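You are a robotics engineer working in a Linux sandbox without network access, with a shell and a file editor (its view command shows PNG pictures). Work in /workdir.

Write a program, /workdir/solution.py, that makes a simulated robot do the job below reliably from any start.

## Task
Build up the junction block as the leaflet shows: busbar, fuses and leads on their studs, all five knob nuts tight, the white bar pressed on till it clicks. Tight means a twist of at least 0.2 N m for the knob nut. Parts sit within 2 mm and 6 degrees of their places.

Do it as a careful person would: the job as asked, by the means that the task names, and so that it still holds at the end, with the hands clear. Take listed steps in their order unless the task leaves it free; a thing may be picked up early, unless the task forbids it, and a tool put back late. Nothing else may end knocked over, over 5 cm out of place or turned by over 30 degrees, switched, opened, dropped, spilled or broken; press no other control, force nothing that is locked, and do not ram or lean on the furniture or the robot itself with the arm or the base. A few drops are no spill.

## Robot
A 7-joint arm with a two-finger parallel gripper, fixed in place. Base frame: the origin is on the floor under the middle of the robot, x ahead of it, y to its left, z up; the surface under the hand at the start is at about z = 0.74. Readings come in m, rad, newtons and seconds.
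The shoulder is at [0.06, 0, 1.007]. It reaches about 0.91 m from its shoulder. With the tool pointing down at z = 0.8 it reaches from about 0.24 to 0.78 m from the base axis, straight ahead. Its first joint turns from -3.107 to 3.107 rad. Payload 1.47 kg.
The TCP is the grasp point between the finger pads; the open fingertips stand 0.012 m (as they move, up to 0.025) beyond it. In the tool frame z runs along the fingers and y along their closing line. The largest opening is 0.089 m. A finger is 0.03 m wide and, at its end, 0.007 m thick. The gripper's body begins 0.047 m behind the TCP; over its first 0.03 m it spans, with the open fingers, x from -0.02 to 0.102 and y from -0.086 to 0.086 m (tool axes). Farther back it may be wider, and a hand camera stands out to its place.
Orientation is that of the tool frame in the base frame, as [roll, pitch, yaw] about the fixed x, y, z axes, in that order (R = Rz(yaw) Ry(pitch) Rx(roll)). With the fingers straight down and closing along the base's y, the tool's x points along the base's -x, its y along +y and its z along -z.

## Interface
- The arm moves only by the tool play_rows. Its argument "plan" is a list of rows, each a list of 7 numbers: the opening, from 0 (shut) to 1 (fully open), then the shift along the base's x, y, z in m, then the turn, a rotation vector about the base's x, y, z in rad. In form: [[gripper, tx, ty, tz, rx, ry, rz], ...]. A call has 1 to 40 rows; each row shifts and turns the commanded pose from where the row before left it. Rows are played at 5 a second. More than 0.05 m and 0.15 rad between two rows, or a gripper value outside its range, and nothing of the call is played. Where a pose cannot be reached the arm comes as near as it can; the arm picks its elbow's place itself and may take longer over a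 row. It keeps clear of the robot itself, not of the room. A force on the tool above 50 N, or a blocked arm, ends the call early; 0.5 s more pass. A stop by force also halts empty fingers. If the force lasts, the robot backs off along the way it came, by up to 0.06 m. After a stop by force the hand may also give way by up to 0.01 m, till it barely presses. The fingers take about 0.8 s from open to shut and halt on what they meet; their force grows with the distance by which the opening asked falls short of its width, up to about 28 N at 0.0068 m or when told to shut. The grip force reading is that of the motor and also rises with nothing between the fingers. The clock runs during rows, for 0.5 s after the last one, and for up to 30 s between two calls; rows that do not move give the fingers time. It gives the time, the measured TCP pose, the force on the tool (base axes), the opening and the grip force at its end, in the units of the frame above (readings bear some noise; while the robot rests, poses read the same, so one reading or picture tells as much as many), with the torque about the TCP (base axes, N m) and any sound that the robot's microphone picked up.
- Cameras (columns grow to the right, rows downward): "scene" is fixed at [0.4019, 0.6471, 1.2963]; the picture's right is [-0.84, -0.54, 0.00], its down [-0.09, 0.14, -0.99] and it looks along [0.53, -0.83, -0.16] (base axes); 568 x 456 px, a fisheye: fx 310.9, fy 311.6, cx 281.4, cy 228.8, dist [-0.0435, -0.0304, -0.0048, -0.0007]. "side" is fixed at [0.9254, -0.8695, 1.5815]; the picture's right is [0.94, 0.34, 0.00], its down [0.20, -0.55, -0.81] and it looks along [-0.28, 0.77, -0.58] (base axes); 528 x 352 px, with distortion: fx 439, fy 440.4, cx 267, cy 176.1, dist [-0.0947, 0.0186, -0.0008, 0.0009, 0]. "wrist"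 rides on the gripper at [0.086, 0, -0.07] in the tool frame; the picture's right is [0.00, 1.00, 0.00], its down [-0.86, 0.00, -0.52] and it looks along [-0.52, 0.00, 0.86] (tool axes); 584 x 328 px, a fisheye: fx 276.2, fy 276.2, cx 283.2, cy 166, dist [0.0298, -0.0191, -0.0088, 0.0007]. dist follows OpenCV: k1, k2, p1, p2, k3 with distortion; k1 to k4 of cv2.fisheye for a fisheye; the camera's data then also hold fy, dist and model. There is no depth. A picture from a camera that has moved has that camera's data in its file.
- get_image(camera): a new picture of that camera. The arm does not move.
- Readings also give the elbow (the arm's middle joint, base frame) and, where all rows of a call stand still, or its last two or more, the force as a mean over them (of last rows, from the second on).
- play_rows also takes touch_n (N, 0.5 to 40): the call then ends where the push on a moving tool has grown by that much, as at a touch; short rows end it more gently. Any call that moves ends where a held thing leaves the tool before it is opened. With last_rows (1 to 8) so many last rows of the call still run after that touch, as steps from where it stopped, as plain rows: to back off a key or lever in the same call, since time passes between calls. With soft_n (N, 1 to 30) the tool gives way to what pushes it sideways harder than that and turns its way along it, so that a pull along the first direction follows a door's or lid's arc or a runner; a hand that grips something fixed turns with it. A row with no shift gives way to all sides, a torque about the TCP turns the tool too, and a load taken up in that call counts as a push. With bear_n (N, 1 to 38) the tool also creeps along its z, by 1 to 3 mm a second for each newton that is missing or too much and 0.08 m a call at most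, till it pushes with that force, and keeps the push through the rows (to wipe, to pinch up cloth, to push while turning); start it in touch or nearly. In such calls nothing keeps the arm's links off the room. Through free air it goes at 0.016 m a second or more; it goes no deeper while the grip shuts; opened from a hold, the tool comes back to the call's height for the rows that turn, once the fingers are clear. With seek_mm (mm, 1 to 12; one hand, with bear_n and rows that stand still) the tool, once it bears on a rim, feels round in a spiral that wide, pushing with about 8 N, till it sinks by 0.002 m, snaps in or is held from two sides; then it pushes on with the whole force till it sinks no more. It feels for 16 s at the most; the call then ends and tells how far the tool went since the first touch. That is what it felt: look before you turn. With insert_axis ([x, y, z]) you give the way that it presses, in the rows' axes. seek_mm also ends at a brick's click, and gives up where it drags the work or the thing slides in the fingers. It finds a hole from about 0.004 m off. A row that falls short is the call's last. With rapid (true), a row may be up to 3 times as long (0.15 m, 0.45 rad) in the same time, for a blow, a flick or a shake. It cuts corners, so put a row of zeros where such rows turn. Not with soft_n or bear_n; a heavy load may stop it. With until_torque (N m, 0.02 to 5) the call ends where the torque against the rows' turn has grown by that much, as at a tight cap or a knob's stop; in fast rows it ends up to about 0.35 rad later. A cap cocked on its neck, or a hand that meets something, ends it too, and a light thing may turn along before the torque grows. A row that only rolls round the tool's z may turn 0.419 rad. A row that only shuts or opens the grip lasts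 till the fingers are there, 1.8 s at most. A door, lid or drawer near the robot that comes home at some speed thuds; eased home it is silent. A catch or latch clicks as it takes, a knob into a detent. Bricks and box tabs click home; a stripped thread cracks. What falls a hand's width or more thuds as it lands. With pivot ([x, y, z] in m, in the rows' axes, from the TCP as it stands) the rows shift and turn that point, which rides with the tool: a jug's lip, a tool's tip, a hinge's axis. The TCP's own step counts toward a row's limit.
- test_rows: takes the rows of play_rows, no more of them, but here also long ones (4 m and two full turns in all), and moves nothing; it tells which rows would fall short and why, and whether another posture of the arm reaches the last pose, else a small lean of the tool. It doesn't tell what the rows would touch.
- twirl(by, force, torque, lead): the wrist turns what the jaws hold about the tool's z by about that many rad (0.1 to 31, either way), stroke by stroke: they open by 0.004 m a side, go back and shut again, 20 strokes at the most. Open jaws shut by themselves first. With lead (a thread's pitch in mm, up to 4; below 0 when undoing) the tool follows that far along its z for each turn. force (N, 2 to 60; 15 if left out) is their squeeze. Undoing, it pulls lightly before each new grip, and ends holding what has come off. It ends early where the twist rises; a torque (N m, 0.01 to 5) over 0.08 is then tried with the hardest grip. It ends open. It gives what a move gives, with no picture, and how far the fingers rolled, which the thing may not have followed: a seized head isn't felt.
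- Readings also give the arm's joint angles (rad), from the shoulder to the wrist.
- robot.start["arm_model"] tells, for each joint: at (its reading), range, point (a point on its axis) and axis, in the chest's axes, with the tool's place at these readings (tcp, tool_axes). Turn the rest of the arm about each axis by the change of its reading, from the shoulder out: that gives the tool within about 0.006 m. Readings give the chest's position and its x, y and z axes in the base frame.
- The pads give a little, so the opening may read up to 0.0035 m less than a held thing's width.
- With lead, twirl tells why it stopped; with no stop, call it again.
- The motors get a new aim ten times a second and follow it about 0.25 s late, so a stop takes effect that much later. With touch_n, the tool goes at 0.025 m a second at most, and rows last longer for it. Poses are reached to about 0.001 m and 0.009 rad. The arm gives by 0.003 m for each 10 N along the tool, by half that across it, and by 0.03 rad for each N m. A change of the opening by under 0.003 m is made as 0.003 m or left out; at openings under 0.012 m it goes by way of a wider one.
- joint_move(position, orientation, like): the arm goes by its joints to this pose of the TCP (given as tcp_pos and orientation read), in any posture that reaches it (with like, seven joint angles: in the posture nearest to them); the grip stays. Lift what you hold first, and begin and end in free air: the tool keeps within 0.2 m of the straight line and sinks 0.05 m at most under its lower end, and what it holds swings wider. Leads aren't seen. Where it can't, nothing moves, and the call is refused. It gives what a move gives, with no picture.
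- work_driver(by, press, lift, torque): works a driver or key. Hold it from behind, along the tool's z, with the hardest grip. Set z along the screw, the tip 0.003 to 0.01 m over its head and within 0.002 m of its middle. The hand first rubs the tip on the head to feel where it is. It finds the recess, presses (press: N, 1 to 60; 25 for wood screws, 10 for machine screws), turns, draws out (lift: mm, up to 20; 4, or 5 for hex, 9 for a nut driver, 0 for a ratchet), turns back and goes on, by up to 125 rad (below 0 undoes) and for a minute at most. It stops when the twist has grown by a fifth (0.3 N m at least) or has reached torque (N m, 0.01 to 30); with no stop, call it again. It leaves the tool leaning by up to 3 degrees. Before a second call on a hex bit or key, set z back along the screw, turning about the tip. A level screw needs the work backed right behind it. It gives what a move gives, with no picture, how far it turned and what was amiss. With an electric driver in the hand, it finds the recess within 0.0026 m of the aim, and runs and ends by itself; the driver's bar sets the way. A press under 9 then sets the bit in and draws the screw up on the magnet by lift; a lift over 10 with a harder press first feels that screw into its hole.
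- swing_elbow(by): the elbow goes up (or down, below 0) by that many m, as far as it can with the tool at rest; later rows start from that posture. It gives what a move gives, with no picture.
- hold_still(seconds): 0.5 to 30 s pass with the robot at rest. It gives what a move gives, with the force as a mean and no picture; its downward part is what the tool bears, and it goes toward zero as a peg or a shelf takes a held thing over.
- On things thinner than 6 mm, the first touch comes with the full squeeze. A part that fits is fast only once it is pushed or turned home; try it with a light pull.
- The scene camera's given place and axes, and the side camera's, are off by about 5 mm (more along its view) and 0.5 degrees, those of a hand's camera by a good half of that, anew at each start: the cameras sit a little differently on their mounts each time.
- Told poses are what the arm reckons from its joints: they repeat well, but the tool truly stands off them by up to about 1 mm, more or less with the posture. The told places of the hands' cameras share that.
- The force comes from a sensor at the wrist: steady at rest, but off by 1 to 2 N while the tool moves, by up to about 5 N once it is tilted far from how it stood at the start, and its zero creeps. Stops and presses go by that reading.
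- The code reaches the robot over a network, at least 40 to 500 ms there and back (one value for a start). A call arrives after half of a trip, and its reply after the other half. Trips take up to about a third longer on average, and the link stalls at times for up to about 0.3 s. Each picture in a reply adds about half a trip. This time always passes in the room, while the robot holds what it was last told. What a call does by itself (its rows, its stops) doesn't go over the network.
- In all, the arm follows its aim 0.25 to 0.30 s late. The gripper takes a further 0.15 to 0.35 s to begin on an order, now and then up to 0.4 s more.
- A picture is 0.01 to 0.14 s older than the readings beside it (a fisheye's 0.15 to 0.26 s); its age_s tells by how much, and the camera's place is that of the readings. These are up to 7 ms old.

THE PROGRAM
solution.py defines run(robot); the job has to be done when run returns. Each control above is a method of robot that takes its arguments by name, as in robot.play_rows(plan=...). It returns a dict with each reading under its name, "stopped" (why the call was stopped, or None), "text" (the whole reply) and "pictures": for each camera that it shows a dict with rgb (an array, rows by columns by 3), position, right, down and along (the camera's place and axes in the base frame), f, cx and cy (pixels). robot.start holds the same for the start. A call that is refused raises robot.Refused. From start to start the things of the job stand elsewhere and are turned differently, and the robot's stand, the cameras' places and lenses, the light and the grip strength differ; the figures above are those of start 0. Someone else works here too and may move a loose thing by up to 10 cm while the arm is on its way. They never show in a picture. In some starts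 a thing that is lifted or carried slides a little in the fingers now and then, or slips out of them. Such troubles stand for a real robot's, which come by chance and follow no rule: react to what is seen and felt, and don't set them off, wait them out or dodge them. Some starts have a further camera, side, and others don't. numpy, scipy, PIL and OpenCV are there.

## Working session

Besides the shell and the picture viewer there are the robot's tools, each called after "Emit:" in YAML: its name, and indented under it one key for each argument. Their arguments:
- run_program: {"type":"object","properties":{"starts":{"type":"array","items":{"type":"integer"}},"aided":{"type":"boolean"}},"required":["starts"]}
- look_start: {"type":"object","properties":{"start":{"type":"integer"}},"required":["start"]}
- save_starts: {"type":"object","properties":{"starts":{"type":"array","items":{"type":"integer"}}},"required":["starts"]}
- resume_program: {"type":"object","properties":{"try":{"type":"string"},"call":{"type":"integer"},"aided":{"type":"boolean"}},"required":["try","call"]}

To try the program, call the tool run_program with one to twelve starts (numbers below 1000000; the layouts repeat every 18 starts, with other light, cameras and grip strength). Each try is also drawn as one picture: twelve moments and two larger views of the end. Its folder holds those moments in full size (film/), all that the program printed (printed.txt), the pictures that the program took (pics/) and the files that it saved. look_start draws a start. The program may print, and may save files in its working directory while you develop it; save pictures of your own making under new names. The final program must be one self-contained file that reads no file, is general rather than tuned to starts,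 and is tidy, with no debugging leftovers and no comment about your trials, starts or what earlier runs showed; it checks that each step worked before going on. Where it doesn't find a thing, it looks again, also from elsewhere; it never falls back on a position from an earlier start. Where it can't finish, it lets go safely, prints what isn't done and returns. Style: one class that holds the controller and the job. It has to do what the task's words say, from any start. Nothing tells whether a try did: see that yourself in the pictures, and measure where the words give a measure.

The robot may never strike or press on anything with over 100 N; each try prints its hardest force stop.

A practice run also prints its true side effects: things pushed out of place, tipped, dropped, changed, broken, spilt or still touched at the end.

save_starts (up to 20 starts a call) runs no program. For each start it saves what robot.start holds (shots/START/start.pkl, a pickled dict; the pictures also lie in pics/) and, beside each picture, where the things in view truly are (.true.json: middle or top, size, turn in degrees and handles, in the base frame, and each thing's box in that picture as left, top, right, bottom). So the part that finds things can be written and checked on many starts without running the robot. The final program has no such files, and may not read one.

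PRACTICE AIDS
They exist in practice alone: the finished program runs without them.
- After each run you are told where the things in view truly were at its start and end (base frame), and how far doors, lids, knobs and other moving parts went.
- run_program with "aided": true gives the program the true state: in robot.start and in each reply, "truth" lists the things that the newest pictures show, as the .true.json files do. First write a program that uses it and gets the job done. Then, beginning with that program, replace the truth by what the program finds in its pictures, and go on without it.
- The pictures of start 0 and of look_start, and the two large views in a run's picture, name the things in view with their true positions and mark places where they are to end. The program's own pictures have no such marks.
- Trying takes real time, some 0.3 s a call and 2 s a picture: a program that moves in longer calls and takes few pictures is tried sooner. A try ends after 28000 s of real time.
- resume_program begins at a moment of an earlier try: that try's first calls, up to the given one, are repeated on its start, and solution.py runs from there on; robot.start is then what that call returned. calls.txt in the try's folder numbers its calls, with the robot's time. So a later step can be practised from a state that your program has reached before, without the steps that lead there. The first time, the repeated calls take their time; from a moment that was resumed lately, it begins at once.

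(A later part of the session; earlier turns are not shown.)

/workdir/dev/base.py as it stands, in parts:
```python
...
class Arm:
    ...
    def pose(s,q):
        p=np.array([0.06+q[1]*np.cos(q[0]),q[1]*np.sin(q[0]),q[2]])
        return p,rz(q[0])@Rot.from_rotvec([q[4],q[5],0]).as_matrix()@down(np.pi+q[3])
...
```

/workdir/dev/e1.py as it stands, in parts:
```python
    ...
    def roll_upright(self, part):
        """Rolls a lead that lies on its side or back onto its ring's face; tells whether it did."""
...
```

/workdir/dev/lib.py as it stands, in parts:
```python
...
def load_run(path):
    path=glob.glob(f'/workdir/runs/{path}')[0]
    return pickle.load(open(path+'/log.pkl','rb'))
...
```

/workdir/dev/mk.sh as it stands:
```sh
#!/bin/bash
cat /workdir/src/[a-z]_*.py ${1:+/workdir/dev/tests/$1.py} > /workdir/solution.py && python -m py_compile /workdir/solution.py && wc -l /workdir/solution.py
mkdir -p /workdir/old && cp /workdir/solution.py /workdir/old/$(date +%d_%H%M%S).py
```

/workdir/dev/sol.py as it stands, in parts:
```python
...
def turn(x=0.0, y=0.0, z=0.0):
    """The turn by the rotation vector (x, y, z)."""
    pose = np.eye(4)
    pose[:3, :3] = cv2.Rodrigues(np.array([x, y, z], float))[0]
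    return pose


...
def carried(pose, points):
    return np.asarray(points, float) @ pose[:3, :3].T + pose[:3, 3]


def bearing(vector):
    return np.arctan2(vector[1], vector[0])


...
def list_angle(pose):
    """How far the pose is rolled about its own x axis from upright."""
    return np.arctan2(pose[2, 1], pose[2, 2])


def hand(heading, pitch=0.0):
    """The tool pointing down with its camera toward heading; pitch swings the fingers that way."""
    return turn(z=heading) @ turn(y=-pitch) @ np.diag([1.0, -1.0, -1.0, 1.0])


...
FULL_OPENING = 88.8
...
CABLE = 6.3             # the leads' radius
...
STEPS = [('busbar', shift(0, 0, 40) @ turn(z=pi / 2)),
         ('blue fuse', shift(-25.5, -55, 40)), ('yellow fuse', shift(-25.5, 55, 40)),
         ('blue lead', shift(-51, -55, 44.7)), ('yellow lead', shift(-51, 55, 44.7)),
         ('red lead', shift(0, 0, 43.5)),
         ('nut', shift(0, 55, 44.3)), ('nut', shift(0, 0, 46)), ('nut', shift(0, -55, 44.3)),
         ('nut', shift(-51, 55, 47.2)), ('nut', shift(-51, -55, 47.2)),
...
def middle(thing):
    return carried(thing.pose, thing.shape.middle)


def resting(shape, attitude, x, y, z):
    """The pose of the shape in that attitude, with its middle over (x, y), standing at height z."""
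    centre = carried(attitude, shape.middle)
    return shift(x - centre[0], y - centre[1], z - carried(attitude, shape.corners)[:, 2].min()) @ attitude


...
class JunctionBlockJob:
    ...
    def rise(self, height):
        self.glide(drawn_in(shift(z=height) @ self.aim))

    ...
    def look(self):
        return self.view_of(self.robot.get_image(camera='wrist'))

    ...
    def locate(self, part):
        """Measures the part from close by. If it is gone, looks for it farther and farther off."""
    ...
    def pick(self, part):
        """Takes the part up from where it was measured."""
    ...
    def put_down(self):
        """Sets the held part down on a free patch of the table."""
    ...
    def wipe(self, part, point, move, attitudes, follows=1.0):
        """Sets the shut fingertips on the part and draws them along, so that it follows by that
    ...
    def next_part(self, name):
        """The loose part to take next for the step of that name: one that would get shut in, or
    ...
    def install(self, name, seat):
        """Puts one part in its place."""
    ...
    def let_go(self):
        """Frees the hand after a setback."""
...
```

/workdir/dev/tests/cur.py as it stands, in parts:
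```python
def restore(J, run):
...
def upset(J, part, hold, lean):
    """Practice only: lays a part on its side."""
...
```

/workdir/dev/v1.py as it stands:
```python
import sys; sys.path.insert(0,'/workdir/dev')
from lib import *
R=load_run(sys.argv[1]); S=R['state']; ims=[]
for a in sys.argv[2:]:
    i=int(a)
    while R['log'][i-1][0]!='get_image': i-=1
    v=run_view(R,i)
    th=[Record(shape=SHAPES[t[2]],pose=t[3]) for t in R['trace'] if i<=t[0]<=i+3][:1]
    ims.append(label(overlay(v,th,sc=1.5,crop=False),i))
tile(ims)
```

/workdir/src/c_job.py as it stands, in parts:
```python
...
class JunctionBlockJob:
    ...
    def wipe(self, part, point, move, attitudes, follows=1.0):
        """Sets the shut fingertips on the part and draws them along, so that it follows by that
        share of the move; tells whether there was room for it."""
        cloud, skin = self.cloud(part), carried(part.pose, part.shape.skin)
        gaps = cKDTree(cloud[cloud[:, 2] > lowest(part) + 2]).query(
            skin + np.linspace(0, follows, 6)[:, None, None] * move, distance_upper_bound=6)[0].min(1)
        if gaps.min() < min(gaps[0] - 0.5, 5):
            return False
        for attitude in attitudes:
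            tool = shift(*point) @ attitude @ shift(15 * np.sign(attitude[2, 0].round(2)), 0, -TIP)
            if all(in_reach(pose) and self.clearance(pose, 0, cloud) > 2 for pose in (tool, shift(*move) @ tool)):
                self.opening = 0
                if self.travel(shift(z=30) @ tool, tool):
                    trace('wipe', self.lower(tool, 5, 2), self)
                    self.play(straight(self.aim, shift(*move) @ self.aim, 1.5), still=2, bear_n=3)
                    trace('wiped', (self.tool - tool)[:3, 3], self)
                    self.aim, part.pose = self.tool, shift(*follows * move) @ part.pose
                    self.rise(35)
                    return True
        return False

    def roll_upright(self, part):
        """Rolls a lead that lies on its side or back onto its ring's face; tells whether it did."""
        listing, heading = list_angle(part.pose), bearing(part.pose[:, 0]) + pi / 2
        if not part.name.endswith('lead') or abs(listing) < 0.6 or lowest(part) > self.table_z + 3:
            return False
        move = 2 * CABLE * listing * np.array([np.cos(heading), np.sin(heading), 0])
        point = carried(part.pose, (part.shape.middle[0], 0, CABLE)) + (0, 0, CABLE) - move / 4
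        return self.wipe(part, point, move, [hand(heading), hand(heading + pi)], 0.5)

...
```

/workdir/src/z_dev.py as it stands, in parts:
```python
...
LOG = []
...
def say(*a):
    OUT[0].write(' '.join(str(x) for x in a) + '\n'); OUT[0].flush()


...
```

```bash
cd /workdir/dev; cat > tests/roll.txt <<'E'
def peek(J, name, tag):
    J.look()
    t = [t for t in LOG[-1][2]['truth'] if all(w in t['name'] for w in name.split())]
    say('   peek', len(LOG), tag, [(x['centre'], x['yaw'], x['tilt']) for x in t])


def script(J):
    restore(J, '018_start6')
    part = J.next_part('yellow lead')
    J.locate(part)
    for want in (1.05, -2.09, pi, -1.05, 2.09):
        heading = bearing(part.pose[:, 0]) + pi / 2
        move = -2 * CABLE * want * np.array([np.cos(heading), np.sin(heading), 0])
        point = carried(part.pose, (part.shape.middle[0], 0, CABLE)) + (0, 0, CABLE) - move / 4
        say('UPSET', round(np.degrees(want)), J.wipe(part, point, move, [hand(heading), hand(heading + pi)], 0.5))
        for k in range(3):
            J.locate(part)
            if not J.roll_upright(part): break
E
cat tests/common.txt tests/roll.txt > tests/cur.py; ./mk.sh cur
```

```text
1613 /workdir/solution.py
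```

Emit:
resume_program:
  try: "018_start6"
  call: 231
  aided: true

```text
start 6: the program ran to its end; ended at 698 s after 168 calls; force stops 0; side effects: none; picture: runs/025_start6/film.png
truly, at the start (base frame, m): copper busbar middle [0.546, -0.252, 0.759], turned -96.0 degrees; yellow strip fuse middle [0.354, -0.177, 0.747], turned 79.0 degrees; blue strip fuse middle [0.461, -0.51, 0.747], turned 42.0 degrees; red battery lead middle [0.498, 0.44, 0.746], turned 98.0 degrees; yellow battery lead middle [0.406, 0.155, 0.746], turned 154.0 degrees; blue battery lead middle [0.463, 0.335, 0.746], turned 84.0 degrees; knob nut middle [0.629, -0.16, 0.754], turned -132.0 degrees; knob nut middle [0.653, -0.064, 0.754], turned 130.0 degrees; knob nut middle [0.306, -0.362, 0.754], turned -172.0 degrees; knob nut middle [0.653, -0.26, 0.754], turned 81.0 degrees; knob nut middle [0.368, -0.088, 0.754], turned -73.0 degrees; white clamp bar middle [0.654, 0.169, 0.747], turned 85.0 degrees; green strip fuse middle [0.4, -0.28, 0.747], turned -90.0 degrees; nut board middle [0.52, -0.249, 0.749], turned -96.0 degrees
truly, at the end (base frame, m): copper busbar middle [0.546, -0.252, 0.759], turned -96.0 degrees; blue strip fuse middle [0.461, -0.479, 0.747], turned 38.0 degrees; red battery lead middle [0.498, 0.44, 0.746], turned 98.0 degrees; yellow battery lead middle [0.531, 0.229, 0.746], turned -152.0 degrees; blue battery lead middle [0.464, 0.337, 0.746], turned 86.0 degrees; knob nut middle [0.629, -0.16, 0.754], turned -132.0 degrees; knob nut middle [0.653, -0.064, 0.754], turned 130.0 degrees; knob nut middle [0.306, -0.362, 0.754], turned -172.0 degrees; knob nut middle [0.653, -0.26, 0.754], turned 81.0 degrees; knob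 nut middle [0.368, -0.088, 0.754], turned -73.0 degrees; white clamp bar middle [0.658, 0.24, 0.747], turned 86.0 degrees; leaflet middle [0.804, -0.018, 0.873], turned -85.0 degrees; parts bin middle [0.825, 0.56, 0.79], turned -92.0 degrees
```

```bash
cd /workdir/runs; d=$(ls -d 0* | tail -1); echo $d; grep -v -E "test_rows|hover|reference" $d/trace.txt | cut -c1-220 | head -60
```

```text
025_start6
#6 t=377 identify yellow lead at [513.4 224.7 746.6] yaw 115 tilt 120.0 list -120 sup 0.56 right 0.85 news 0.76 [(119, 2.4), (0, 2.27), (60, 2.2)] TRUE [ 0.6  0.3 -0.6] tilt 120
#9 t=386 wipe -0.1 F=[-0.3  0.3  0.4] Tz=0.01 w=0.0
#10 t=389 wiped [12.71  5.82  0.22] F=[-1.2  0.1  3.8] Tz=0.00 w=0.0
UPSET 60 True
#17 t=396 identify yellow lead at [524.2 229.  746.6] yaw 115 tilt 120.0 list -120 sup 0.66 right 0.85 news 0.76 [(119, 2.54), (0, 2.39), (119, 2.34)] TRUE [ 0.8  1.  -0.6] tilt 120
#20 t=405 wipe 0.2 F=[-0.1  0.3  0.7] Tz=0.01 w=0.0
#21 t=410 wiped [23.93 11.35  0.12] F=[-1.  -0.4  4. ] Tz=0.00 w=0.0
#28 t=417 identify yellow lead at [546.  239.1 746.6] yaw 118 tilt 120.0 list -120 sup 0.57 right 0.81 news 0.73 [(119, 2.38), (0, 2.27), (119, 2.2)] TRUE [ 1.   0.9 -0.6] tilt 120
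#31 t=426 wipe -0.1 F=[-0.4  0.2  0.2] Tz=0.01 w=0.0
#32 t=431 wiped [22.54 12.04  0.32] F=[-0.8 -0.4  2.8] Tz=0.00 w=0.0
#39 t=438 identify yellow lead at [567.8 251.6 746.6] yaw 118 tilt 120.0 list -120 sup 0.59 right 0.81 news 0.73 [(119, 2.41), (0, 2.29), (119, 2.21)] TRUE [ 1.2  0.4 -0.6] tilt 120
#42 t=447 wipe 0.1 F=[ 0.1  0.  -0.1] Tz=0.01 w=0.0
#43 t=452 wiped [23.39 12.92  0.32] F=[-0.8 -0.2  3.2] Tz=0.01 w=0.0
#47 t=457 wipe -0.1 F=[ 0.4 -0.1  0.7] Tz=0.01 w=0.0
#48 t=462 wiped [-23.74 -12.58  -6.08] F=[ 0.3  0.3 -0.2] Tz=0.02 w=0.0
UPSET -120 True
#55 t=469 identify yellow lead at [581.7 258.3 746.6] yaw 119 tilt 120.0 list 120 sup 0.45 right 0.86 news 0.82 [(119, 2.32), (60, 2.29), (179, 2.2)] TRUE [ 0.3 -0.3  0.4] tilt 150
#58 t=479 wipe 0.1 F=[0.  0.5 0.7] Tz=0.02 w=0.0
#59 t=484 wiped [-23.18 -11.87   0.22] F=[1.  0.6 2.9] Tz=0.02 w=0.0
#66 t=491 identify yellow lead at [562.6 247.3 746.6] yaw 119 tilt 120.0 list 120 sup 0.52 right 0.83 news 0.74 [(119, 2.35), (60, 2.09), (179, 2.06)] TRUE [ 0.4  0.7 -0.6] tilt 120
#69 t=501 wipe 0.1 F=[0.  0.1 0.8] Tz=0.01 w=0.0
#70 t=505 wiped [-23.61 -12.97   0.32] F=[0.8 0.8 2.7] Tz=0.01 w=0.0
#78 t=514 identify yellow lead at [540.2 235.7 746.6] yaw 118 tilt 120.0 list 120 sup 0.68 right 0.85 news 0.77 [(119, 2.57), (179, 2.27), (0, 2.23)] TRUE [ 0.8  0.3 -0.6] tilt 120
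#81 t=523 wipe 0.1 F=[-0.1  0.3  0.1] Tz=0.01 w=0.0
#82 t=528 wiped [-22.08 -11.56   0.22] F=[0.8 0.6 3. ] Tz=0.03 w=0.0
#86 t=534 wipe 0.0 F=[0.1 0.2 0.6] Tz=0.01 w=0.0
#87 t=540 wiped [35.13 18.7   0.22] F=[-0.4  0.2  2.1] Tz=0.00 w=0.0
UPSET 180 True
#94 t=548 identify yellow lead at [540.9 237.4 746.6] yaw 118 tilt 120.0 list -120 sup 0.47 right 0.82 news 0.74 [(119, 2.28), (0, 2.19), (60, 2.15)] TRUE [ 0.1  0.6 -0.6] tilt 120
#97 t=557 wipe 0.2 F=[0.2 0.1 0. ] Tz=0.01 w=0.0
#98 t=562 wiped [23.38 13.    0.22] F=[-0.7 -0.   3. ] Tz=0.01 w=0.0
#105 t=570 identify yellow lead at [563.2 248.6 746.6] yaw 119 tilt 120.0 list -120 sup 0.59 right 0.83 news 0.73 [(119, 2.42), (0, 2.32), (119, 2.24)] TRUE [-0.2  0.4 -0.6] tilt 120
#108 t=578 wipe 0.1 F=[0.1 0.1 0.6] Tz=0.01 w=0.0
#109 t=583 wiped [23.86 12.83  0.42] F=[-1.2 -0.2  3.6] Tz=0.01 w=0.0
#116 t=590 identify yellow lead at [584.9 259.3 746.6] yaw 119 tilt 120.0 list -120 sup 0.47 right 0.80 news 0.71 [(119, 2.27), (0, 2.16), (60, 2.07)] TRUE [ 1.1  1.7 -0.6] tilt 120
#119 t=599 wipe 0.3 F=[0.7 0.2 0.7] Tz=0.02 w=0.0
#120 t=604 wiped [22.76 12.31  0.22] F=[-0.8  0.3  2.8] Tz=0.01 w=0.0
#124 t=609 wipe -0.1 F=[0.  0.  0.1] Tz=0.01 w=0.0
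#125 t=612 wiped [-11.68  -6.09  -0.28] F=[-0.8 -0.   2.6] Tz=0.01 w=0.0
UPSET -60 True
#132 t=620 identify yellow lead at [602.5 269.4 746.6] yaw 117 tilt 179.9 list -180 sup 0.72 right 0.86 news 0.80 [(179, 2.59), (119, 2.35), (119, 2.3)] TRUE [ 0.5 -0.4  0.4] tilt 180
UPSET 120 False
#138 t=631 identify yellow lead at [602.1 269.1 746.6] yaw 117 tilt 179.9 list 180 sup 0.66 right 0.86 news 0.80 [(179, 2.51), (119, 2.24), (60, 2.24)] TRUE [ 0.9 -0.1  0.4] tilt 180
#141 t=641 wipe 0.0 F=[-0.2  0.3  0.3] Tz=0.01 w=0.0
#142 t=648 wiped [-34.48 -18.82   0.22] F=[0.6 0.4 2.8] Tz=0.01 w=0.0
#150 t=656 identify yellow lead at [574.3 253.3 746.6] yaw 118 tilt 120.0 list 120 sup 0.53 right 0.82 news 0.75 [(119, 2.36), (60, 2.11), (60, 2.06)] TRUE [ 0.7 -0.3 -0.6] tilt 120
#153 t=668 wipe 0.1 F=[0.2 0.  0.2] Tz=0.00 w=0.0
#154 t=673 wiped [-21.89 -13.38   0.12] F=[0.7 0.4 2.8] Tz=0.01 w=0.0
#162 t=681 identify yellow lead at [552.9 240.7 746.6] yaw 118 tilt 120.0 list 120 sup 0.49 right 0.84 news 0.76 [(119, 2.33), (60, 2.13), (60, 2.09)] TRUE [ 1.1  0.3 -0.6] tilt 120
#165 t=691 wipe 0.1 F=[-0.6  0.2  0.6] Tz=0.00 w=0.0
#166 t=695 wiped [-22.24 -11.9    0.12] F=[0.9 0.6 2.8] Tz=0.00 w=0.0
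cpu 61.78548729 table 740.1 mount [-1.4 -0.1 0.9 | [ 0.1 -0.2  0.1]] block [595.3 -0.9 740.1 | [ 0.  0. -0.]]
```

```bash
cd /workdir/dev; sed -i 's/(part.shape.middle\[0\], 0, CABLE)/(part.shape.low[0] + 6, 0, CABLE)/' tests/roll.txt ../src/c_job.py; python - <<'E'
s=open('tests/roll.txt').read()
s=s.replace("""    for want in (1.05, -2.09, pi, -1.05, 2.09):
""","""    J.roll_upright(part); J.locate(part)
    for want in (1.05, -2.09, pi, -1.05, 2.09):
        want -= list_angle(part.pose)
""").replace("range(3)","range(2)").replace("            if not J.roll_upright(part): break\n","            if not J.roll_upright(part): break\n        else: J.locate(part)\n")
open('tests/roll.txt','w').write(s)
E
cat tests/common.txt tests/roll.txt > tests/cur.py; ./mk.sh cur
```

```text
1616 /workdir/solution.py
```

Emit:
resume_program:
  try: "018_start6"
  call: 231
  aided: true

```text
start 6: the program ran to its end; ended at 507 s after 73 calls; force stops 0; side effects: none; picture: runs/026_start6/film.png
truly, at the start (base frame, m): copper busbar middle [0.546, -0.252, 0.759], turned -96.0 degrees; yellow strip fuse middle [0.354, -0.177, 0.747], turned 79.0 degrees; blue strip fuse middle [0.461, -0.51, 0.747], turned 42.0 degrees; red battery lead middle [0.498, 0.44, 0.746], turned 98.0 degrees; yellow battery lead middle [0.406, 0.155, 0.746], turned 154.0 degrees; blue battery lead middle [0.463, 0.335, 0.746], turned 84.0 degrees; knob nut middle [0.629, -0.16, 0.754], turned -132.0 degrees; knob nut middle [0.653, -0.064, 0.754], turned 130.0 degrees; knob nut middle [0.306, -0.362, 0.754], turned -172.0 degrees; knob nut middle [0.653, -0.26, 0.754], turned 81.0 degrees; knob nut middle [0.368, -0.088, 0.754], turned -73.0 degrees; white clamp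 bar middle [0.654, 0.169, 0.747], turned 85.0 degrees; green strip fuse middle [0.4, -0.28, 0.747], turned -90.0 degrees; nut board middle [0.52, -0.249, 0.749], turned -96.0 degrees
truly, at the end (base frame, m): copper busbar middle [0.546, -0.252, 0.759], turned -96.0 degrees; yellow strip fuse middle [0.354, -0.177, 0.747], turned 79.0 degrees; blue strip fuse middle [0.461, -0.479, 0.747], turned 38.0 degrees; red battery lead middle [0.498, 0.44, 0.746], turned 98.0 degrees; yellow battery lead middle [0.564, 0.245, 0.746], turned 24.0 degrees; blue battery lead middle [0.464, 0.337, 0.746], turned 86.0 degrees; knob nut middle [0.629, -0.16, 0.754], turned -132.0 degrees; knob nut middle [0.653, -0.064, 0.754], turned 130.0 degrees; knob nut middle [0.306, -0.362, 0.754], turned -172.0 degrees; knob nut middle [0.653, -0.26, 0.754], turned 81.0 degrees; knob nut middle [0.368, -0.088, 0.754], turned -73.0 degrees; white clamp bar middle [0.652, 0.24, 0.747], turned 82.0 degrees; leaflet middle [0.804, -0.018, 0.873], turned -85.0 degrees; parts bin middle [0.825, 0.56, 0.79], turned -92.0 degrees
```

```bash
cd /workdir/runs; d=$(ls -d 0* | tail -1); echo $d; grep -v -E "test_rows|hover|reference| wipe " $d/trace.txt | sed -E 's/sup .* news [0-9.]+//; s/F=.*//' | cut -c1-170 | head -60
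```

```text
026_start6
#6 t=377 identify yellow lead at [513.  224.6 746.6] yaw 114 tilt 120.0 list -120  [(119, 2.46), (0, 2.34), (119, 2.26)] TRUE [ 1.   0.4 -0.6] tilt 120
#10 t=391 wiped [23.48 10.42  0.11] 
#17 t=399 identify yellow lead at [526.8 231.4 746.6] yaw 113 tilt 0.1 list 0  [(0, 2.53), (119, 2.29), (119, 2.25)] TRUE [ 1.2  0.6 -0.6] tilt 0
#21 t=411 wiped [12.55  5.19  0.21] 
UPSET 60 True
#28 t=418 identify yellow lead at [539.5 236.5 746.6] yaw 113 tilt 0.1 list 0  [(0, 2.53), (119, 2.26), (119, 2.25)] TRUE [ 0.5  0.5 -0.6] tilt 0
#32 t=433 wiped [-24.93 -10.76   0.31] 
UPSET -120 True
#39 t=440 identify yellow lead at [517.  226.9 746.6] yaw 111 tilt 0.1 list -0  [(0, 2.41), (60, 2.23), (119, 2.19)] TRUE [ 1.   0.1 -0.6] tilt 0
#43 t=456 wiped [36.87 13.76  0.21] 
UPSET 180 True
#50 t=464 identify yellow lead at [552.  238.9 746.6] yaw 113 tilt 0.1 list 0  [(0, 2.52), (179, 2.35), (119, 2.33)] TRUE [ 0.   0.1 -0.6] tilt 0
#54 t=476 wiped [-10.68  -4.73   0.41] 
UPSET -60 True
#62 t=485 identify yellow lead at [541.5 234.  746.6] yaw 113 tilt 0.1 list 0  [(0, 2.55), (119, 2.31), (119, 2.25)] TRUE [ 0.5  1.  -0.6] tilt 0
#66 t=499 wiped [23.15 11.14  0.31] 
UPSET 120 True
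#73 t=507 identify yellow lead at [563.3 244.2 746.6] yaw 114 tilt 0.1 list 0  [(0, 2.59), (119, 2.38), (179, 2.37)] TRUE [ 0.7  0.8 -0.6] tilt 0
cpu 30.150131912 table 740.1 mount [-1.4 -0.1 0.9 | [ 0.1 -0.2  0.1]] block [595.3 -0.9 740.1 | [ 0.  0. -0.]]
```

```bash
cd /workdir/dev; sed -i 's/(part.shape.low\[0\] + 6, 0, CABLE)/(part.shape.low[0], 0, CABLE)/' tests/roll.txt ../src/c_job.py; sed -i 's/still=2, bear_n=3)/still=2, bear_n=6)/; s/move = 2 \* CABLE \* listing/move = 2.3 * CABLE * listing/' ../src/c_job.py; sed -i 's/move = -2 \* CABLE/move = -2.3 * CABLE/' tests/roll.txt; cat tests/common.txt tests/roll.txt > tests/cur.py; ./mk.sh cur
```

```text
1616 /workdir/solution.py
```

Emit:
resume_program:
  try: "018_start6"
  call: 231
  aided: true

```text
start 6: the program ran to its end; ended at 635 s after 138 calls; force stops 0; side effects: none; picture: runs/027_start6/film.png
truly, at the start (base frame, m): copper busbar middle [0.546, -0.252, 0.759], turned -96.0 degrees; yellow strip fuse middle [0.354, -0.177, 0.747], turned 79.0 degrees; blue strip fuse middle [0.461, -0.51, 0.747], turned 42.0 degrees; red battery lead middle [0.498, 0.44, 0.746], turned 98.0 degrees; yellow battery lead middle [0.406, 0.155, 0.746], turned 154.0 degrees; blue battery lead middle [0.463, 0.335, 0.746], turned 84.0 degrees; knob nut middle [0.629, -0.16, 0.754], turned -132.0 degrees; knob nut middle [0.653, -0.064, 0.754], turned 130.0 degrees; knob nut middle [0.306, -0.362, 0.754], turned -172.0 degrees; knob nut middle [0.653, -0.26, 0.754], turned 81.0 degrees; knob nut middle [0.368, -0.088, 0.754], turned -73.0 degrees; white clamp bar middle [0.654, 0.169, 0.747], turned 85.0 degrees; green strip fuse middle [0.4, -0.28, 0.747], turned -90.0 degrees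; nut board middle [0.52, -0.249, 0.749], turned -96.0 degrees
truly, at the end (base frame, m): copper busbar middle [0.546, -0.252, 0.759], turned -96.0 degrees; yellow strip fuse middle [0.354, -0.177, 0.747], turned 79.0 degrees; blue strip fuse middle [0.461, -0.479, 0.747], turned 38.0 degrees; red battery lead middle [0.498, 0.44, 0.746], turned 98.0 degrees; yellow battery lead middle [0.492, 0.215, 0.746], turned 25.0 degrees; blue battery lead middle [0.464, 0.337, 0.746], turned 86.0 degrees; knob nut middle [0.629, -0.16, 0.754], turned -132.0 degrees; knob nut middle [0.653, -0.064, 0.754], turned 130.0 degrees; knob nut middle [0.306, -0.362, 0.754], turned -172.0 degrees; knob nut middle [0.653, -0.26, 0.754], turned 81.0 degrees; knob nut middle [0.368, -0.088, 0.754], turned -73.0 degrees; white clamp bar middle [0.652, 0.24, 0.747], turned 82.0 degrees; leaflet middle [0.804, -0.018, 0.873], turned -85.0 degrees
```

```bash
cd /workdir/runs; d=$(ls -d 0* | tail -1); echo $d; grep -v -E "test_rows|hover|reference| wipe " $d/trace.txt | sed -E 's/sup .* news [0-9.]+//; s/F=.*//' | cut -c1-170 | head -60
```

```text
027_start6
#6 t=377 identify yellow lead at [513.3 224.5 746.6] yaw 115 tilt 120.0 list -120  [(119, 2.46), (0, 2.31), (119, 2.25)] TRUE [ 0.7  0.5 -0.6] tilt 120
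#10 t=392 wiped [29.34 12.19  0.52] 
#18 t=401 identify yellow lead at [529.6 231.  746.6] yaw 113 tilt 0.1 list 0  [(0, 2.48), (119, 2.25), (119, 2.22)] TRUE [ 0.4  0.  -0.6] tilt 0
#22 t=414 wiped [16.46  5.93  0.32] 
UPSET 60 True
#30 t=423 identify yellow lead at [541.4 234.7 749. ] yaw 112 tilt 60.0 list 60  [(60, 2.54), (60, 2.24), (119, 2.21)] TRUE [ 0.6  0.3 -0. ] tilt 60
#34 t=435 wiped [-13.3   -4.85  -0.08] 
#42 t=444 identify yellow lead at [533.3 231.8 746.6] yaw 113 tilt 0.1 list 0  [(0, 2.61), (179, 2.41), (119, 2.41)] TRUE [ 0.7  0.2 -0.6] tilt 0
#46 t=459 wiped [-25.72 -11.79   0.12] 
UPSET -120 True
#54 t=468 identify yellow lead at [518.2 224.2 746.6] yaw 114 tilt 120.0 list -120  [(119, 2.41), (0, 2.28), (60, 2.24)] TRUE [ 0.8 -0.2 -0.6] tilt 120
#58 t=482 wiped [27.96 12.41  0.62] 
#66 t=491 identify yellow lead at [533.8 231.4 746.6] yaw 113 tilt 0.1 list 0  [(0, 2.6), (119, 2.33), (119, 2.3)] TRUE [ 0.2  0.6 -0.6] tilt 0
#70 t=507 wiped [44.95 18.15  0.52] 
UPSET 180 True
#78 t=516 identify yellow lead at [558.7 242.5 746.6] yaw 111 tilt 179.9 list 180  [(179, 2.55), (119, 2.31), (60, 2.29)] TRUE [0.3 0.5 0.4] tilt 180
#82 t=533 wiped [-41.56 -15.17   0.22] 
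#90 t=542 identify yellow lead at [534.6 233.8 746.6] yaw 113 tilt 0.1 list 0  [(0, 2.52), (119, 2.27), (119, 2.23)] TRUE [ 0.4  0.2 -0.6] tilt 0
#94 t=555 wiped [-12.39  -5.98   0.42] 
UPSET -60 True
#102 t=564 identify yellow lead at [503.6 220.6 746.6] yaw 113 tilt 120.0 list 120  [(119, 2.43), (179, 2.19), (60, 2.16)] TRUE [ 0.4  0.4 -0.6] tilt 120
#106 t=579 wiped [-25.37 -11.72   0.02] 
#114 t=588 identify yellow lead at [489.1 213.4 746.6] yaw 115 tilt 0.1 list 0  [(0, 2.54), (119, 2.29), (119, 2.24)] TRUE [ 0.9  0.6 -0.6] tilt 0
#118 t=602 wiped [27.68 12.74  0.02] 
UPSET 120 True
#126 t=611 identify yellow lead at [507.  220.9 746.6] yaw 113 tilt 120.0 list 120  [(120, 2.5), (179, 2.2), (119, 2.18)] TRUE [-0.   1.1 -0.6] tilt 120
#130 t=626 wiped [-25.7  -11.44   0.22] 
#138 t=635 identify yellow lead at [492.  214.4 746.6] yaw 115 tilt 0.1 list -0  [(0, 2.63), (179, 2.4), (119, 2.39)] TRUE [-0.   0.6 -0.6] tilt 0
cpu 50.685496919 table 740.1 mount [-1.4 -0.1 0.9 | [ 0.1 -0.2  0.1]] block [595.3 -0.9 740.1 | [ 0.  0. -0.]]
```

```bash
cd /workdir/dev; cat > tests/bar.txt <<'E'
def script(J):
    restore(J, '018_start6')
    part = next(t for t in J.things if t.name == 'bar')
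    J.locate(part)
    shallow = Record(width=16, point=(0, 0, 7), depth=-3)
    for rep in range(3):
        for k in range(3):
            if abs(list_angle(part.pose)) > 1: break
            upset(J, part, shallow, 1.1); J.locate(part)
        say('RIGHTING')
        for k in range(2):
            if abs(list_angle(part.pose)) < 1: break
            J.pick(part); J.put_down(); J.locate(part)
E
cat tests/common.txt tests/bar.txt > tests/cur.py; ./mk.sh cur
```

```text
1608 /workdir/solution.py
```

Emit:
resume_program:
  try: "018_start6"
  call: 231
  aided: true

```text
start 6: the program ran to its end; ended at 397 s after 16 calls; force stops 0; side effects: none; picture: runs/028_start6/film.png
truly, at the start (base frame, m): copper busbar middle [0.546, -0.252, 0.759], turned -96.0 degrees; yellow strip fuse middle [0.354, -0.177, 0.747], turned 79.0 degrees; blue strip fuse middle [0.461, -0.51, 0.747], turned 42.0 degrees; red battery lead middle [0.498, 0.44, 0.746], turned 98.0 degrees; yellow battery lead middle [0.406, 0.155, 0.746], turned 154.0 degrees; blue battery lead middle [0.463, 0.335, 0.746], turned 84.0 degrees; knob nut middle [0.629, -0.16, 0.754], turned -132.0 degrees; knob nut middle [0.653, -0.064, 0.754], turned 130.0 degrees; knob nut middle [0.306, -0.362, 0.754], turned -172.0 degrees; knob nut middle [0.653, -0.26, 0.754], turned 81.0 degrees; knob nut middle [0.368, -0.088, 0.754], turned -73.0 degrees; white clamp bar middle [0.654, 0.169, 0.747], turned 85.0 degrees; green strip fuse middle [0.4, -0.28, 0.747], turned -90.0 degrees; nut board middle [0.52, -0.249, 0.749], turned -96.0 degrees
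truly, at the end (base frame, m): copper busbar middle [0.546, -0.252, 0.759], turned -96.0 degrees; yellow strip fuse middle [0.354, -0.177, 0.747], turned 79.0 degrees; blue strip fuse middle [0.461, -0.479, 0.747], turned 38.0 degrees; red battery lead middle [0.498, 0.44, 0.746], turned 98.0 degrees; yellow battery lead middle [0.514, 0.225, 0.746], turned -155.0 degrees; blue battery lead middle [0.464, 0.337, 0.746], turned 86.0 degrees; knob nut middle [0.629, -0.16, 0.754], turned -132.0 degrees; knob nut middle [0.653, -0.064, 0.754], turned 130.0 degrees; knob nut middle [0.306, -0.362, 0.754], turned -172.0 degrees; knob nut middle [0.653, -0.26, 0.754], turned 81.0 degrees; knob nut middle [0.368, -0.088, 0.754], turned -73.0 degrees; white clamp bar middle [0.576, 0.246, 0.748], turned 79.0 degrees; leaflet middle [0.804, -0.018, 0.873], turned -85.0 degrees; parts bin middle [0.825, 0.56, 0.79], turned -92.0 degrees
5] > -0.6 and J.clearance(tool, J.width + 10, cloud, part) > 18 and J.travel(shift(z=55) @ tool, tool):
                                                                                                              ~~~~~~~~^^^^^^^^^^^^^^^^^^^^^^^^^^
  File "solution.py", line 812, in travel
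    self.glide(goal, way)
    ~~~~~~~~~~^^^^^^^^^^^
  File "solution.py", line 721, in glide
    raise RuntimeError(f'a move ended early ({self.reply["stopped"] or "out of reach"})')
RuntimeError: a move ended early (stopped in row 5: the held thing left the tool; the commanded pose is now the measured one)
```

```bash
cd /workdir/runs; d=$(ls -d 0* | tail -1); echo $d; grep -v -E "test_rows|hover|reference| wipe " $d/trace.txt | sed -E 's/sup .* news [0-9.]+//' | cut -c1-170 | head -60
```

```text
028_start6
#6 t=384 identify bar at [651.4 240.2 747.1] yaw 82 tilt 0.0 list -0  [(0, 2.62), (90, 2.41)] TRUE [ 0.6 -0.2 -0.1] tilt 0
#12 t=393 gripped short 0.0 F=[-0.1  0.2  0. ] Tz=0.01 w=16.0 
#16 t=397 !! play_rows stopped in row 5: the held thing left the tool; the commanded pose is now the measured one [] [0.6524, 0.2428, 0.8602] 0.0
Traceback (most recent call last):
  File "solution.py", line 1563, in run
    script(job) if 'script' in globals() else job.run()
    ~~~~~~^^^^^
  File "solution.py", line 1604, in script
    upset(J, part, shallow, 1.1); J.locate(part)
    ~~~~~^^^^^^^^^^^^^^^^^^^^^^^
  File "solution.py", line 1592, in upset
    if in_reach(tool) and arm_state(tool)[5] > -0.6 and J.clearance(tool, J.width + 10, cloud, part) > 18 and J.travel(shift(z=55) @ tool, tool):
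                                                                                                              ~~~~~~~~^^^^^^^^^^^^^^^^^^^^^^^^^^
  File "solution.py", line 812, in travel
    self.glide(goal, way)
    ~~~~~~~~~~^^^^^^^^^^^
  File "solution.py", line 721, in glide
    raise RuntimeError(f'a move ended early ({self.reply["stopped"] or "out of reach"})')
RuntimeError: a move ended early (stopped in row 5: the held thing left the tool; the commanded pose is now the measured one)

cpu 4.470641884 table 740.1 mount [-1.4 -0.1 0.9 | [ 0.1 -0.2  0.1]] block [595.3 -0.9 740.1 | [ 0.  0. -0.]]
```

```bash
cd /workdir/dev; cat > tests/bar.txt <<'E'
def script(J):
    restore(J, '018_start6')
    part = next(t for t in J.things if t.name == 'bar')
    J.locate(part)
    shallow = Record(width=16, point=(0, 0, 7), depth=-3)
    for rep in range(7):
        try:
            if abs(list_angle(part.pose)) < 1:
                say('UPSET'); upset(J, part, shallow, 1.1)
            else:
                say('RIGHTING'); J.pick(part); J.put_down()
        except RuntimeError as e:
            say('ERR', e); J.let_go()
        J.locate(part)
E
cat tests/common.txt tests/bar.txt > tests/cur.py; ./mk.sh cur
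```

```text
1609 /workdir/solution.py
```

Emit:
resume_program:
  try: "018_start6"
  call: 231
  aided: true

```text
start 6: the program ran to its end; ended at 620 s after 131 calls; force stops 0; side effects: none; picture: runs/029_start6/film.png
truly, at the start (base frame, m): copper busbar middle [0.546, -0.252, 0.759], turned -96.0 degrees; yellow strip fuse middle [0.354, -0.177, 0.747], turned 79.0 degrees; blue strip fuse middle [0.461, -0.51, 0.747], turned 42.0 degrees; red battery lead middle [0.498, 0.44, 0.746], turned 98.0 degrees; yellow battery lead middle [0.406, 0.155, 0.746], turned 154.0 degrees; blue battery lead middle [0.463, 0.335, 0.746], turned 84.0 degrees; knob nut middle [0.629, -0.16, 0.754], turned -132.0 degrees; knob nut middle [0.653, -0.064, 0.754], turned 130.0 degrees; knob nut middle [0.306, -0.362, 0.754], turned -172.0 degrees; knob nut middle [0.653, -0.26, 0.754], turned 81.0 degrees; knob nut middle [0.368, -0.088, 0.754], turned -73.0 degrees; white clamp bar middle [0.654, 0.169, 0.747], turned 85.0 degrees; green strip fuse middle [0.4, -0.28, 0.747], turned -90.0 degrees; nut board middle [0.52, -0.249, 0.749], turned -96.0 degrees
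truly, at the end (base frame, m): copper busbar middle [0.546, -0.252, 0.759], turned -96.0 degrees; yellow strip fuse middle [0.354, -0.177, 0.747], turned 79.0 degrees; blue strip fuse middle [0.461, -0.479, 0.747], turned 38.0 degrees; red battery lead middle [0.498, 0.44, 0.746], turned 98.0 degrees; yellow battery lead middle [0.514, 0.225, 0.746], turned -155.0 degrees; blue battery lead middle [0.464, 0.337, 0.746], turned 86.0 degrees; knob nut middle [0.629, -0.16, 0.754], turned -132.0 degrees; knob nut middle [0.653, -0.064, 0.754], turned 130.0 degrees; knob nut middle [0.306, -0.362, 0.754], turned -172.0 degrees; knob nut middle [0.653, -0.26, 0.754], turned 81.0 degrees; knob nut middle [0.368, -0.088, 0.754], turned -73.0 degrees; white clamp bar middle [0.672, 0.247, 0.747], turned -157.0 degrees; leaflet middle [0.804, -0.018, 0.873], turned -85.0 degrees; parts bin middle [0.825, 0.56, 0.79], turned -92.0 degrees
```

```bash
cd /workdir/runs; d=$(ls -d 0* | tail -1); echo $d; grep -v -E "test_rows|hover|reference| wipe " $d/trace.txt | sed -E 's/sup .* news [0-9.]+//' | cut -c1-170 | head -60
```

```text
029_start6
#6 t=384 identify bar at [651.4 240.2 747.1] yaw 82 tilt 0.0 list -0  [(0, 2.63), (90, 2.4)] TRUE [ 0.6 -0.2 -0.1] tilt 0
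UPSET
#12 t=393 gripped short 0.0 F=[-0.2  0.3  0.3] Tz=0.02 w=16.0 
upset 11.657068298004788
#25 t=418 identify bar at [669.3 251.7 747.1] yaw -157 tilt 0.0 list 0  [(0, 2.69), (89, 2.58), (95, 2.34)] TRUE [-0.3  0.3 -0.1] tilt 0
UPSET
#31 t=430 gripped short 0.0 F=[-0.   0.2  0.1] Tz=0.00 w=16.0 
upset 11.021051318538412
#44 t=452 identify bar at [670.1 249.4 747.1] yaw -157 tilt 0.0 list 0  [(0, 2.69), (89, 2.52), (95, 2.33)] TRUE [-0.1  0.6 -0.1] tilt 0
UPSET
#50 t=466 gripped short 0.0 F=[-0.2  0.4  0.2] Tz=0.01 w=16.0 
#52 t=468 !! play_rows stopped in row 5: the held thing left the tool; the commanded pose is now the measured one [] [0.6707, 0.2495, 0.8095] 0.0
ERR a move ended early (stopped in row 5: the held thing left the tool; the commanded pose is now the measured one)
#60 t=482 identify bar at [676.  239.7 747.1] yaw 20 tilt 0.0 list -0  [(0, 2.47), (90, 2.34)] TRUE [-0.   0.3 -0.1] tilt 0
UPSET
#64 t=497 wiped [23.68 12.69  0.3 ] F=[-1.3 -0.4  5.8] Tz=0.02 w=0.0
ERR it could not be gripped where it lay
#74 t=516 identify bar at [698.3 251.8 747.1] yaw 20 tilt 0.0 list -0  [(0, 2.5), (90, 2.45)] TRUE [ 0.7  0.2 -0.1] tilt 0
UPSET
#80 t=528 gripped short 0.0 F=[ 0.1  0.3 -0.1] Tz=0.02 w=16.0 
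upset 11.298011832352245
#93 t=549 identify bar at [672.3 248.  747.1] yaw 25 tilt 0.0 list -0  [(0, 2.69), (89, 2.55), (83, 2.39)] TRUE [-0.3  1.  -0.1] tilt 0
UPSET
#99 t=563 gripped short 0.0 F=[-0.1  0.3 -0. ] Tz=0.02 w=16.0 
upset 10.852482618300769
#112 t=585 identify bar at [669.7 254.4 747.1] yaw 25 tilt 0.0 list -0  [(0, 2.71), (90, 2.53)] TRUE [ 0.3  0.6 -0.1] tilt 0
UPSET
#118 t=598 gripped short 0.0 F=[ 0.   0.2 -0.4] Tz=0.01 w=16.0 
upset 11.699487797091592
#131 t=620 identify bar at [672.1 246.5 747.1] yaw 23 tilt 0.0 list -0  [(0, 2.67), (89, 2.54), (83, 2.38)] TRUE [-0.1  0.5 -0.1] tilt 0
cpu 31.323815035 table 740.1 mount [-1.4 -0.1 0.9 | [ 0.1 -0.2  0.1]] block [595.3 -0.9 740.1 | [ 0.  0. -0.]]
```

```bash
cd /workdir/dev; tail -3 ../runs/028_start6/calls.txt | cut -c1-150; cat > tests/bar.txt <<'E'
def script(J):
    restore(J, '018_start6')
    part = next(t for t in J.things if t.name == 'bar')
    part.pose = resting(part.shape, turn(z=np.radians(79)), 576, 246, J.table_z)
    J.opening = FULL_OPENING; J.rise(40)
    J.locate(part)
    for rep in range(3):
        if abs(list_angle(part.pose)) < 1: break
        try:
            say('RIGHTING'); J.pick(part); J.put_down()
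        except RuntimeError as e:
            say('ERR', e); J.let_go()
        J.locate(part)
E
cat tests/common.txt tests/bar.txt > tests/cur.py; ./mk.sh cur
```

```text
245 394.5 s play_rows
246 395.9 s test_rows
247 397.4 s play_rows
1608 /workdir/solution.py
```

Emit:
resume_program:
  try: "028_start6"
  call: 247
  aided: true

```text
start 6: the program ran to its end; ended at 444 s after 27 calls; force stops 0; side effects: none; picture: runs/030_start6/film.png
truly, at the start (base frame, m): copper busbar middle [0.546, -0.252, 0.759], turned -96.0 degrees; yellow strip fuse middle [0.354, -0.177, 0.747], turned 79.0 degrees; blue strip fuse middle [0.461, -0.51, 0.747], turned 42.0 degrees; red battery lead middle [0.498, 0.44, 0.746], turned 98.0 degrees; yellow battery lead middle [0.406, 0.155, 0.746], turned 154.0 degrees; blue battery lead middle [0.463, 0.335, 0.746], turned 84.0 degrees; knob nut middle [0.629, -0.16, 0.754], turned -132.0 degrees; knob nut middle [0.653, -0.064, 0.754], turned 130.0 degrees; knob nut middle [0.306, -0.362, 0.754], turned -172.0 degrees; knob nut middle [0.653, -0.26, 0.754], turned 81.0 degrees; knob nut middle [0.368, -0.088, 0.754], turned -73.0 degrees; white clamp bar middle [0.654, 0.169, 0.747], turned 85.0 degrees; green strip fuse middle [0.4, -0.28, 0.747], turned -90.0 degrees; nut board middle [0.52, -0.249, 0.749], turned -96.0 degrees
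truly, at the end (base frame, m):
```

```bash
cd /workdir/runs; d=$(ls -d 0* | tail -1); echo $d; grep -v -E "test_rows|hover|reference| wipe " $d/trace.txt | sed -E 's/sup .* news [0-9.]+//' | cut -c1-170 | head -60
```

```text
030_start6
#7 t=412 identify bar at [639.6 312.6 748.1] yaw -150 tilt 90.0 list 90  [(89, 2.63), (0, 2.21)] TRUE [ 0.4  0.4 -0.1] tilt 90
RIGHTING
#13 t=422 gripped short 0.0 F=[ 0.1  0.  -0.2] Tz=0.00 w=13.9 
#18 t=433 down short 1.7 F=[-0.5  0.   0.7] Tz=-0.06 w=13.9 [  0.51 638.99 769.    -1.24   0.3   -0.87]
#26 t=444 identify bar at [628.6 323.3 747.1] yaw 138 tilt 0.0 list 0  [(0, 2.67), (90, 2.36)] TRUE [ 11.4 -10.3   0.9] tilt 90
cpu 6.14682962 table 740.1 mount [-1.4 -0.1 0.9 | [ 0.1 -0.2  0.1]] block [595.3 -0.9 740.1 | [ 0.  0. -0.]]
```

```bash
cd /workdir/dev; python v1.py 030_start6 7 23 26; python - <<'E'
from lib import *
R=load_run('030_start6')
for i,e in enumerate(R['log']):
    if e[0]=='get_image': print(i+1,[(t['name'],t['centre'],t['tilt']) for t in e[2].get('truth') or [] if 'bar' in t['name']],len(e[2].get('truth') or []))
E
```

```text
4 [('copper busbar', [0.546, -0.252, 0.759], 0), ('white clamp bar', [0.64, 0.313, 0.748], 90)] 13
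7 [('copper busbar', [0.546, -0.252, 0.759], 0), ('white clamp bar', [0.64, 0.313, 0.748], 90)] 14
10 [('copper busbar', [0.546, -0.252, 0.759], 0), ('white clamp bar', [0.64, 0.313, 0.748], 90)] 13
14 [('copper busbar', [0.546, -0.252, 0.759], 0), ('white clamp bar', [0.64, 0.313, 0.748], 90)] 13
23 [] 0
26 [] 0
```

View /workdir/v/a.png

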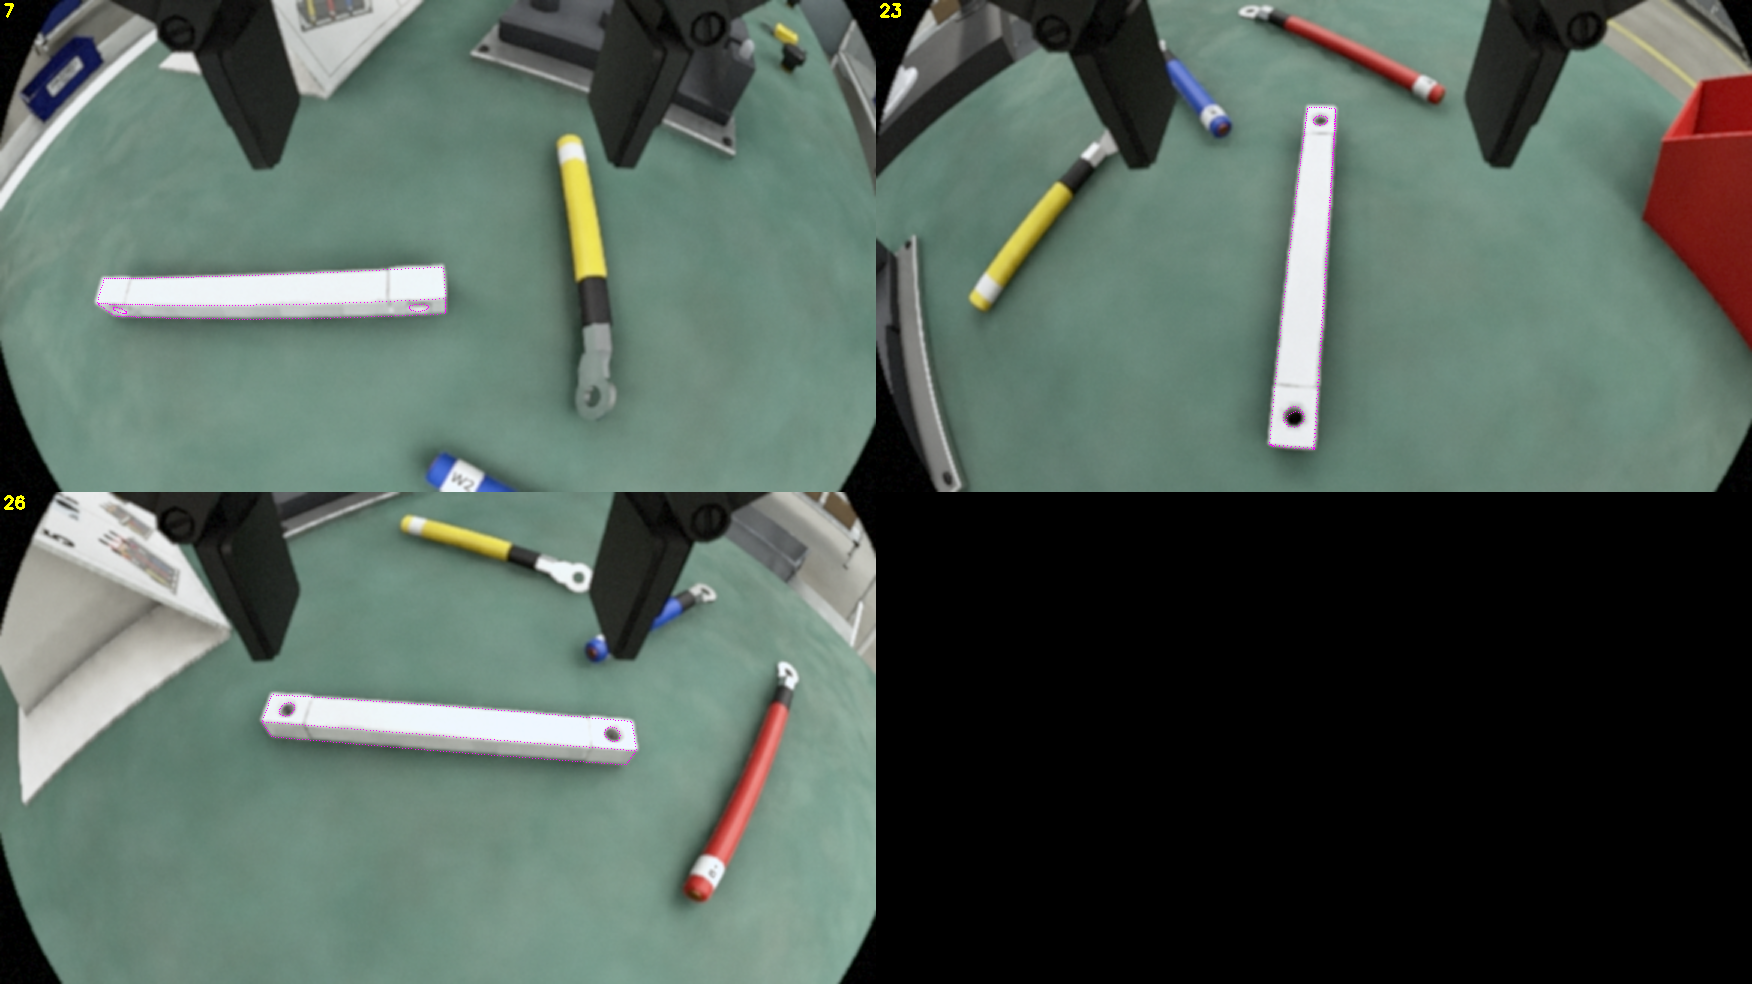

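```bash
cd /workdir/dev; tail -1 ../runs/030_start6/calls.txt | cut -c1-150; cat > tests/bar.txt <<'E'
def script(J):
    restore(J, '018_start6')
    part = next(t for t in J.things if t.name == 'bar')
    part.pose = resting(part.shape, turn(z=np.radians(138)), 628, 323, J.table_z)
    J.to_do = STEPS[-1:]
    J.install(*STEPS[-1])
E
cat tests/common.txt tests/bar.txt > tests/cur.py; ./mk.sh cur
```

```text
274 443.8 s get_image
1601 /workdir/solution.py
```

Emit:
resume_program:
  try: "030_start6"
  call: 273
  aided: true

```text
start 6: the program ran to its end; ended at 521 s after 52 calls; force stops 0; side effects: none; picture: runs/031_start6/film.png
truly, at the start (base frame, m): copper busbar middle [0.546, -0.252, 0.759], turned -96.0 degrees; yellow strip fuse middle [0.354, -0.177, 0.747], turned 79.0 degrees; blue strip fuse middle [0.461, -0.51, 0.747], turned 42.0 degrees; red battery lead middle [0.498, 0.44, 0.746], turned 98.0 degrees; yellow battery lead middle [0.406, 0.155, 0.746], turned 154.0 degrees; blue battery lead middle [0.463, 0.335, 0.746], turned 84.0 degrees; knob nut middle [0.629, -0.16, 0.754], turned -132.0 degrees; knob nut middle [0.653, -0.064, 0.754], turned 130.0 degrees; knob nut middle [0.306, -0.362, 0.754], turned -172.0 degrees; knob nut middle [0.653, -0.26, 0.754], turned 81.0 degrees; knob nut middle [0.368, -0.088, 0.754], turned -73.0 degrees; white clamp bar middle [0.654, 0.169, 0.747], turned 85.0 degrees; green strip fuse middle [0.4, -0.28, 0.747], turned -90.0 degrees; nut board middle [0.52, -0.249, 0.749], turned -96.0 degrees
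truly, at the end (base frame, m): copper busbar middle [0.546, -0.252, 0.759], turned -96.0 degrees; yellow strip fuse middle [0.354, -0.177, 0.747], turned 79.0 degrees; blue strip fuse middle [0.461, -0.479, 0.747], turned 38.0 degrees; red battery lead middle [0.498, 0.44, 0.746], turned 98.0 degrees; yellow battery lead middle [0.514, 0.225, 0.746], turned -155.0 degrees; blue battery lead middle [0.464, 0.337, 0.746], turned 86.0 degrees; knob nut middle [0.629, -0.16, 0.754], turned -132.0 degrees; knob nut middle [0.653, -0.064, 0.754], turned 130.0 degrees; knob nut middle [0.306, -0.362, 0.754], turned -172.0 degrees; knob nut middle [0.653, -0.26, 0.754], turned 81.0 degrees; knob nut middle [0.368, -0.088, 0.754], turned -73.0 degrees; white clamp bar middle [0.46, 0.0, 0.806], turned 90.0 degrees; nut board middle [0.52, -0.249, 0.749], turned -96.0 degrees; green strip fuse middle [0.4, -0.28, 0.747], turned -90.0 degrees; leaflet middle [0.804, -0.018, 0.873], turned -85.0 degrees
```

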